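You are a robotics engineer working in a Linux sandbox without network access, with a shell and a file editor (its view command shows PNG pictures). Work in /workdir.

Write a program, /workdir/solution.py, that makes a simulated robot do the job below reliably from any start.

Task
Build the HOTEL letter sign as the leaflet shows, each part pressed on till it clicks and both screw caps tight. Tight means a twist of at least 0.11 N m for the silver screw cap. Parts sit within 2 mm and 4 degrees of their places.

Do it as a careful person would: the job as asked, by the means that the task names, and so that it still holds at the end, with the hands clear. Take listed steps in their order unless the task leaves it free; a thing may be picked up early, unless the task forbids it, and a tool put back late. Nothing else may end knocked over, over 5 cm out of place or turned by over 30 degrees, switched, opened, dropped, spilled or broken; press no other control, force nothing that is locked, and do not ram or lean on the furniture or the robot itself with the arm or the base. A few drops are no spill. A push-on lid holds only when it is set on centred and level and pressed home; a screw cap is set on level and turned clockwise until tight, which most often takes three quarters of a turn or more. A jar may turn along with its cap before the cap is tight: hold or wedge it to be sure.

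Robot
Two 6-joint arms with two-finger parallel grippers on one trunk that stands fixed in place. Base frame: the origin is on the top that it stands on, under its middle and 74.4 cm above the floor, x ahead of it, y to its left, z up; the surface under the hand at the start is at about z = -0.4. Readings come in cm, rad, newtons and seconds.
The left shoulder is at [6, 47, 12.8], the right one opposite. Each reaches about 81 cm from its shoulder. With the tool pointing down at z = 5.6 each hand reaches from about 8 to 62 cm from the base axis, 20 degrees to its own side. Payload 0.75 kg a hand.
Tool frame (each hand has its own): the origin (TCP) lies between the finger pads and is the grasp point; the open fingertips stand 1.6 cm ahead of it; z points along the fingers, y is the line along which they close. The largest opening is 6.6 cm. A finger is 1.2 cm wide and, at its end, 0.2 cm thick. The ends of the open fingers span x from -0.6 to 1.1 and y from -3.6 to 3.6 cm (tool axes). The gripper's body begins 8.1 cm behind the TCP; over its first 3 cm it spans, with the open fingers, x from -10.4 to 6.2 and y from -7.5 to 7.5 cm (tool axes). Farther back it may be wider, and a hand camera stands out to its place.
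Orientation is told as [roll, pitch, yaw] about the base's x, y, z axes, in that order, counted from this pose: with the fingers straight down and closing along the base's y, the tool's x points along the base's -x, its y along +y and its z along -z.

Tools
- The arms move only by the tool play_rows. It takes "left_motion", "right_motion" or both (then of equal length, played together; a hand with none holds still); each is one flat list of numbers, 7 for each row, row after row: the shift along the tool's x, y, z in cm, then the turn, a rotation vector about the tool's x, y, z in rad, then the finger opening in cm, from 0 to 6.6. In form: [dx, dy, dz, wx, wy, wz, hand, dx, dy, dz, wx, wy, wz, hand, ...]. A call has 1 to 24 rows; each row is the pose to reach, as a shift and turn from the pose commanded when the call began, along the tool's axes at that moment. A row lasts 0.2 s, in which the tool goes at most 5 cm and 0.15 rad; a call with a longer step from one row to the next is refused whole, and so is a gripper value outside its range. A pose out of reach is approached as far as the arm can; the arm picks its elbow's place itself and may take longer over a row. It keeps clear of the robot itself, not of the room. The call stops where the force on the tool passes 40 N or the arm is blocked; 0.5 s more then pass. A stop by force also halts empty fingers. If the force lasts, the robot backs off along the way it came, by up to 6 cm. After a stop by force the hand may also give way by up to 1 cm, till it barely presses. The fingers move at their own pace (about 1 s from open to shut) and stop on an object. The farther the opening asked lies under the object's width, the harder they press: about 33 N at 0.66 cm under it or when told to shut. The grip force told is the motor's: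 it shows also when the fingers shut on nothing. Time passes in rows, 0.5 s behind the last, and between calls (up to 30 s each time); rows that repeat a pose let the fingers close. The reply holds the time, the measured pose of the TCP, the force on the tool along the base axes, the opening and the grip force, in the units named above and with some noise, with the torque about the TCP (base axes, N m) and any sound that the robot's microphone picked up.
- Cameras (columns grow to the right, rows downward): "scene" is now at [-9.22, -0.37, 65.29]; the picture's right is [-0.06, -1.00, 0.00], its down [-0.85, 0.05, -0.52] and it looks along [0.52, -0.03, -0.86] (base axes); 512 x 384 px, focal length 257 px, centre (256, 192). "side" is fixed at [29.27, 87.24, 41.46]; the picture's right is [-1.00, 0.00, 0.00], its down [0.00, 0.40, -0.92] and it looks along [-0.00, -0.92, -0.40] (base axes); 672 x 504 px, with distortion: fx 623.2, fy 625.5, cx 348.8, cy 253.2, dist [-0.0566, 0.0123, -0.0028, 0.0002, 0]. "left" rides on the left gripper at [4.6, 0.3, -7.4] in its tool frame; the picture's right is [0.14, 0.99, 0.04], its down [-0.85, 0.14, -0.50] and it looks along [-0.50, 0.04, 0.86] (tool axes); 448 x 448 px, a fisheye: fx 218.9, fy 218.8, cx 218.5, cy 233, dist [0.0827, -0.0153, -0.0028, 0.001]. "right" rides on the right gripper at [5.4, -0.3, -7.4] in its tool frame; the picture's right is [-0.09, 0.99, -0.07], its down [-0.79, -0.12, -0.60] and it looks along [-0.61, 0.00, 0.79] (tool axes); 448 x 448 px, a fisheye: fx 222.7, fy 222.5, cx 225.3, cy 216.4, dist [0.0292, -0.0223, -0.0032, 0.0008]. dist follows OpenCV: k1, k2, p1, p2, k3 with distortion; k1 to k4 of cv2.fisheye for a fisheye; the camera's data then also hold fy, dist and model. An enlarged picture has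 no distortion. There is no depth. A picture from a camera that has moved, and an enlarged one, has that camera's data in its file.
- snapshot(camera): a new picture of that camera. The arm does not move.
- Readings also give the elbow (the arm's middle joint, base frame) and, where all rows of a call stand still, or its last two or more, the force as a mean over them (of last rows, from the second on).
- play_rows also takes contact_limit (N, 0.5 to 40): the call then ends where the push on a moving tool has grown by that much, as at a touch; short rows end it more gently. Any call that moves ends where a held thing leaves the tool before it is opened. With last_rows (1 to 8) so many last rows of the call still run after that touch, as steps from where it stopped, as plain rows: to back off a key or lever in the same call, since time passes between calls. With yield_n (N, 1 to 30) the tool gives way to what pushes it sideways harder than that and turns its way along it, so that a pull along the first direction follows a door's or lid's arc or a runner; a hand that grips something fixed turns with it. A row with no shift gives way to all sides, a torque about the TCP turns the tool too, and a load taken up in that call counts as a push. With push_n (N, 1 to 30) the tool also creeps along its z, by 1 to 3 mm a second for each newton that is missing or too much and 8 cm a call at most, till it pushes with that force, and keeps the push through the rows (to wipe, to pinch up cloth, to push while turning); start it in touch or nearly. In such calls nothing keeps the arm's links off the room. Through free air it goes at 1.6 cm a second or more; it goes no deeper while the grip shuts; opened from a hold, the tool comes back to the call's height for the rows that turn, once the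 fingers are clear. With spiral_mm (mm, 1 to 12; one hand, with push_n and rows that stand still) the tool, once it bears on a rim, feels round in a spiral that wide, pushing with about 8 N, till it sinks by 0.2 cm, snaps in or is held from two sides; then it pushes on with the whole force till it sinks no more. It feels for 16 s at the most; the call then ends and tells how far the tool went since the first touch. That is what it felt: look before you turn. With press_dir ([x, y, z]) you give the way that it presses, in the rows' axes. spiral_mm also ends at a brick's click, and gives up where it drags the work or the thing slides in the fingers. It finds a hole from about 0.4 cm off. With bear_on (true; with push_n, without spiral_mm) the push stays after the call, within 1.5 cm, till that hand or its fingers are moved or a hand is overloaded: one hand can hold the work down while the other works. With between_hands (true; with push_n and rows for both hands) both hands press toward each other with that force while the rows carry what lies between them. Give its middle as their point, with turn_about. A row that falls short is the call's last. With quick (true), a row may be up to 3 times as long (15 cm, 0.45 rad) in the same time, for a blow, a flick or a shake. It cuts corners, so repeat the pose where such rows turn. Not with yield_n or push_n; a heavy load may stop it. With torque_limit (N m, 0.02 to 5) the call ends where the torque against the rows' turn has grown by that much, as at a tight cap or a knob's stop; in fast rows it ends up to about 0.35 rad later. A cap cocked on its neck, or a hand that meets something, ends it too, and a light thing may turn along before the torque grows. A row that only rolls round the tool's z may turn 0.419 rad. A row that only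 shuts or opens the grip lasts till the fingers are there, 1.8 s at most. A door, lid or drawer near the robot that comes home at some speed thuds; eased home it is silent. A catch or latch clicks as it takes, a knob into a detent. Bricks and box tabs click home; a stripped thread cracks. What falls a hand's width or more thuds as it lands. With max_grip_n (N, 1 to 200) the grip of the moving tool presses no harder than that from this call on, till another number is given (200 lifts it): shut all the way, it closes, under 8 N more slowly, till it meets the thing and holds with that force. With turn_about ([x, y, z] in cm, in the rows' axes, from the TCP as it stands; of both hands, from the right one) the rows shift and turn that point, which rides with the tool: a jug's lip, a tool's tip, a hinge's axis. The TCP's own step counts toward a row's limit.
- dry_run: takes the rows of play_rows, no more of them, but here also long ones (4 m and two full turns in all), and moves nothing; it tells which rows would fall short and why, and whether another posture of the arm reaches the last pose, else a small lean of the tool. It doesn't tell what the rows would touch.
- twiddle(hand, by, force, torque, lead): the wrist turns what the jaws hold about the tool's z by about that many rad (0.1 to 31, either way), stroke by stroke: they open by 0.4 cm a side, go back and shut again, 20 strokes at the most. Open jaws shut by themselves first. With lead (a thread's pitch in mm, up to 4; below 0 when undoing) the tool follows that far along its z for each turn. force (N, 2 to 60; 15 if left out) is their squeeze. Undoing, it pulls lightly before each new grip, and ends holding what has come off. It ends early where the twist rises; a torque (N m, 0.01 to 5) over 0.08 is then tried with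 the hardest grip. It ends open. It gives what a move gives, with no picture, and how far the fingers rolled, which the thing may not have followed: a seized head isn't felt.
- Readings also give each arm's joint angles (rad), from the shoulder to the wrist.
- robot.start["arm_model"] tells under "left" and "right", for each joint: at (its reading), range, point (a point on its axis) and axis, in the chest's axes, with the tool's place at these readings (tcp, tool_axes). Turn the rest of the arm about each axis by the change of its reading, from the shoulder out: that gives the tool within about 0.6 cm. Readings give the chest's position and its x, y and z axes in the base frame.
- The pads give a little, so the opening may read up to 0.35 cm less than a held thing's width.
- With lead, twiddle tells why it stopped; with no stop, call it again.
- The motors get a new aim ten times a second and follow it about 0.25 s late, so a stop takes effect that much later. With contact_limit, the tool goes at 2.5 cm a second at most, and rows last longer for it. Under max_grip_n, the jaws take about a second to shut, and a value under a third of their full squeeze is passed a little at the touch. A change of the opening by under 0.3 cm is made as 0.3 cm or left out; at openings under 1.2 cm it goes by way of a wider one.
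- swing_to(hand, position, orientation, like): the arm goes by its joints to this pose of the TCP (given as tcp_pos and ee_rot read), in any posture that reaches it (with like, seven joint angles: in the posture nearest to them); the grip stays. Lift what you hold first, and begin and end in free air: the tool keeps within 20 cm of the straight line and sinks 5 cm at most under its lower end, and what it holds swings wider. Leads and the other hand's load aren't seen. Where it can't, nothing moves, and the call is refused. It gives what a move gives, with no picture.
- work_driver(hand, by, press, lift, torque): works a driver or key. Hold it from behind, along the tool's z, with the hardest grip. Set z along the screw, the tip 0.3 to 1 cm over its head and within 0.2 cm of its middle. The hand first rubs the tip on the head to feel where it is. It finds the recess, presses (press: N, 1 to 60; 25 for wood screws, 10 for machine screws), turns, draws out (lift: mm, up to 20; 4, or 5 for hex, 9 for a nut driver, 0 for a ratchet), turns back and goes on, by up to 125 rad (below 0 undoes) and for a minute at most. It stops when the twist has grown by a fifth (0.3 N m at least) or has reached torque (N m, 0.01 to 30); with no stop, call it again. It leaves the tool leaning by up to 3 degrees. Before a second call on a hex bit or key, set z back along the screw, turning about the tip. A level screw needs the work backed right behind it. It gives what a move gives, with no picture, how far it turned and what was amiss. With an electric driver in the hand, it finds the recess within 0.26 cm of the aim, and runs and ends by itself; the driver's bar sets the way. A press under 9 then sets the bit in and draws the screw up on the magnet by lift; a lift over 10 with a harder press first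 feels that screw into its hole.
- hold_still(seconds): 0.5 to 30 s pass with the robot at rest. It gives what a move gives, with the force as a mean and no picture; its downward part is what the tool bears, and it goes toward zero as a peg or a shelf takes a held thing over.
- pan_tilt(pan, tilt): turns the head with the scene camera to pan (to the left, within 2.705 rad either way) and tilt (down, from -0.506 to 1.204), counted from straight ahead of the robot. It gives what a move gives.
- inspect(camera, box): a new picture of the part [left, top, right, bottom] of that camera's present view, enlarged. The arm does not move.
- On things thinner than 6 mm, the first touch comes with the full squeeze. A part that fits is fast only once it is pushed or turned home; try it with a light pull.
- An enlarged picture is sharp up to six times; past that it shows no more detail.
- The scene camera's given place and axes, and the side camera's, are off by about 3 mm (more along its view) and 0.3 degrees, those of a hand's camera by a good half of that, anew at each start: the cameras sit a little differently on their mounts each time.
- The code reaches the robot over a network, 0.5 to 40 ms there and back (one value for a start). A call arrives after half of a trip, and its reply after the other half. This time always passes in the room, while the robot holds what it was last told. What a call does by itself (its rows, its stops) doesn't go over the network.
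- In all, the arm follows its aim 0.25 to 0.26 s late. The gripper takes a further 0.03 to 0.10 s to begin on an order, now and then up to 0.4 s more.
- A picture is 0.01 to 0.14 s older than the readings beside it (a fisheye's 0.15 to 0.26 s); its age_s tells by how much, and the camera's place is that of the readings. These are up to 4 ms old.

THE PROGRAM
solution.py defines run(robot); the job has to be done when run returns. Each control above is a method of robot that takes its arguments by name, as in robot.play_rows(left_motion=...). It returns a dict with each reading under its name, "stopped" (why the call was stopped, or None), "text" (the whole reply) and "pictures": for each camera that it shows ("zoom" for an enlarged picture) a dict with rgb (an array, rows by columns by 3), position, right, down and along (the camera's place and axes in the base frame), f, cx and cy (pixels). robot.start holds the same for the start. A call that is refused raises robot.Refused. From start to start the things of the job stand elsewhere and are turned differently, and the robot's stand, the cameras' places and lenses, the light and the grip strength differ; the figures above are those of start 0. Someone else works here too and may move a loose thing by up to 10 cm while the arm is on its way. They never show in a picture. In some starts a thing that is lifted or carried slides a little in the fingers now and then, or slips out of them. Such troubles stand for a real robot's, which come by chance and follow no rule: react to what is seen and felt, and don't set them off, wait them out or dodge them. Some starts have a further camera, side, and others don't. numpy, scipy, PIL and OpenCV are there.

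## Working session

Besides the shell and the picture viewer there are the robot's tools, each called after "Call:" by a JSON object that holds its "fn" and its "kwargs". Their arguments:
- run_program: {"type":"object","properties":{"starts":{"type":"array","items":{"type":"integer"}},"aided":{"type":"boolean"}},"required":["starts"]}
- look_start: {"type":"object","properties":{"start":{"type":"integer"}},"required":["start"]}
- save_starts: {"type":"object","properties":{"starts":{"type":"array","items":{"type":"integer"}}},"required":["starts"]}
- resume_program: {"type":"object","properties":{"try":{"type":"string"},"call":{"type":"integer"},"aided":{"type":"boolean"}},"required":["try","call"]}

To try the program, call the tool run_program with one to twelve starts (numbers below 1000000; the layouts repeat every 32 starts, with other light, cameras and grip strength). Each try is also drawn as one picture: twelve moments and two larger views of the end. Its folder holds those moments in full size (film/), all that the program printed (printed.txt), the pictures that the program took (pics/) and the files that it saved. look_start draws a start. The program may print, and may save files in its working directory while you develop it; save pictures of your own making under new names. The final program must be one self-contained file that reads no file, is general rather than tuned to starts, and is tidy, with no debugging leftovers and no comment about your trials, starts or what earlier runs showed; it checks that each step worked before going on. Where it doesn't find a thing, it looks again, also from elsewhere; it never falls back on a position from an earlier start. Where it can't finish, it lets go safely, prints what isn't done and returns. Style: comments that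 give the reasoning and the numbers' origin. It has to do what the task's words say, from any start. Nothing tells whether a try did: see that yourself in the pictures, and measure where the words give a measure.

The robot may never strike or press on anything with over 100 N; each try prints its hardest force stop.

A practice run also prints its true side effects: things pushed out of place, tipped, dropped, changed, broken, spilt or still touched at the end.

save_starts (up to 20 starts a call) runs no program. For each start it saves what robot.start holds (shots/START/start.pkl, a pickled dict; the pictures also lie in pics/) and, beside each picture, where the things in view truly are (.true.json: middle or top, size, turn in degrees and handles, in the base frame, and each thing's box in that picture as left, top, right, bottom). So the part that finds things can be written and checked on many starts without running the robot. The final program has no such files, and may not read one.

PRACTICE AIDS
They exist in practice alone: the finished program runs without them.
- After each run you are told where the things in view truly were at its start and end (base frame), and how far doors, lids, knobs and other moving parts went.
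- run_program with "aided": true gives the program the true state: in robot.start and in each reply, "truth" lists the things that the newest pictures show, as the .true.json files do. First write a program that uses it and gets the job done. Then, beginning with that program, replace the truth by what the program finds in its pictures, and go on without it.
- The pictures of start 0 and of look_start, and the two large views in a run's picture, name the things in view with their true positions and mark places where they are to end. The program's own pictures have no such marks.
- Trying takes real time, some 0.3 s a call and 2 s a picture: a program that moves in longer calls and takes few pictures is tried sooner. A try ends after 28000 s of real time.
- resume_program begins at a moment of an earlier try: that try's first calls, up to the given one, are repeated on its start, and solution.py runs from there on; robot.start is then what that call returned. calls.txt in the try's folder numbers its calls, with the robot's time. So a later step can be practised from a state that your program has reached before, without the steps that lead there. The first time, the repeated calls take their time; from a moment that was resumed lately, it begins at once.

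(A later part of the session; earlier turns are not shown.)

View /workdir/runs/065_start236/film.png

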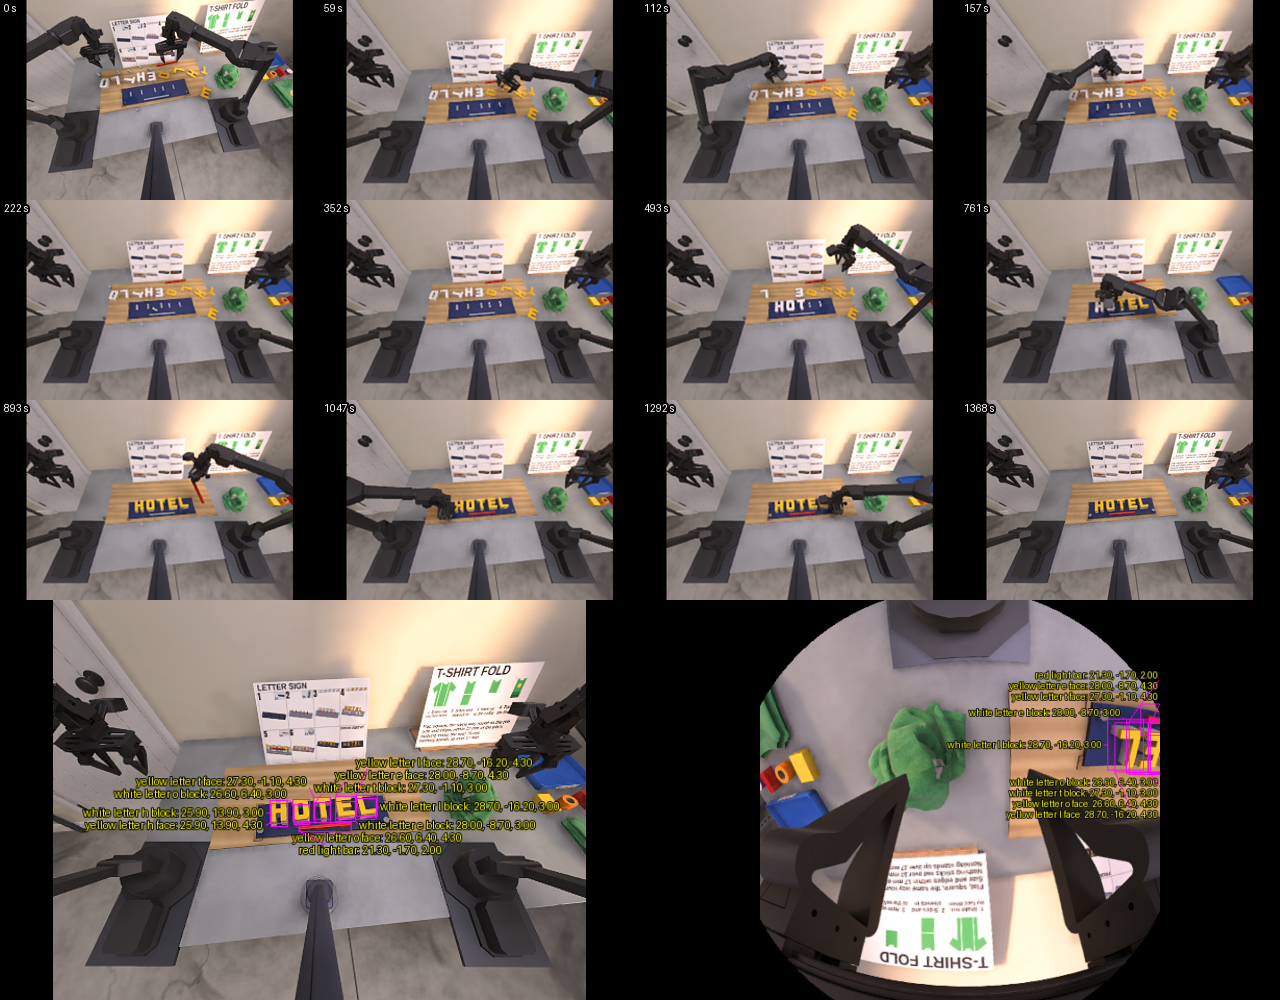

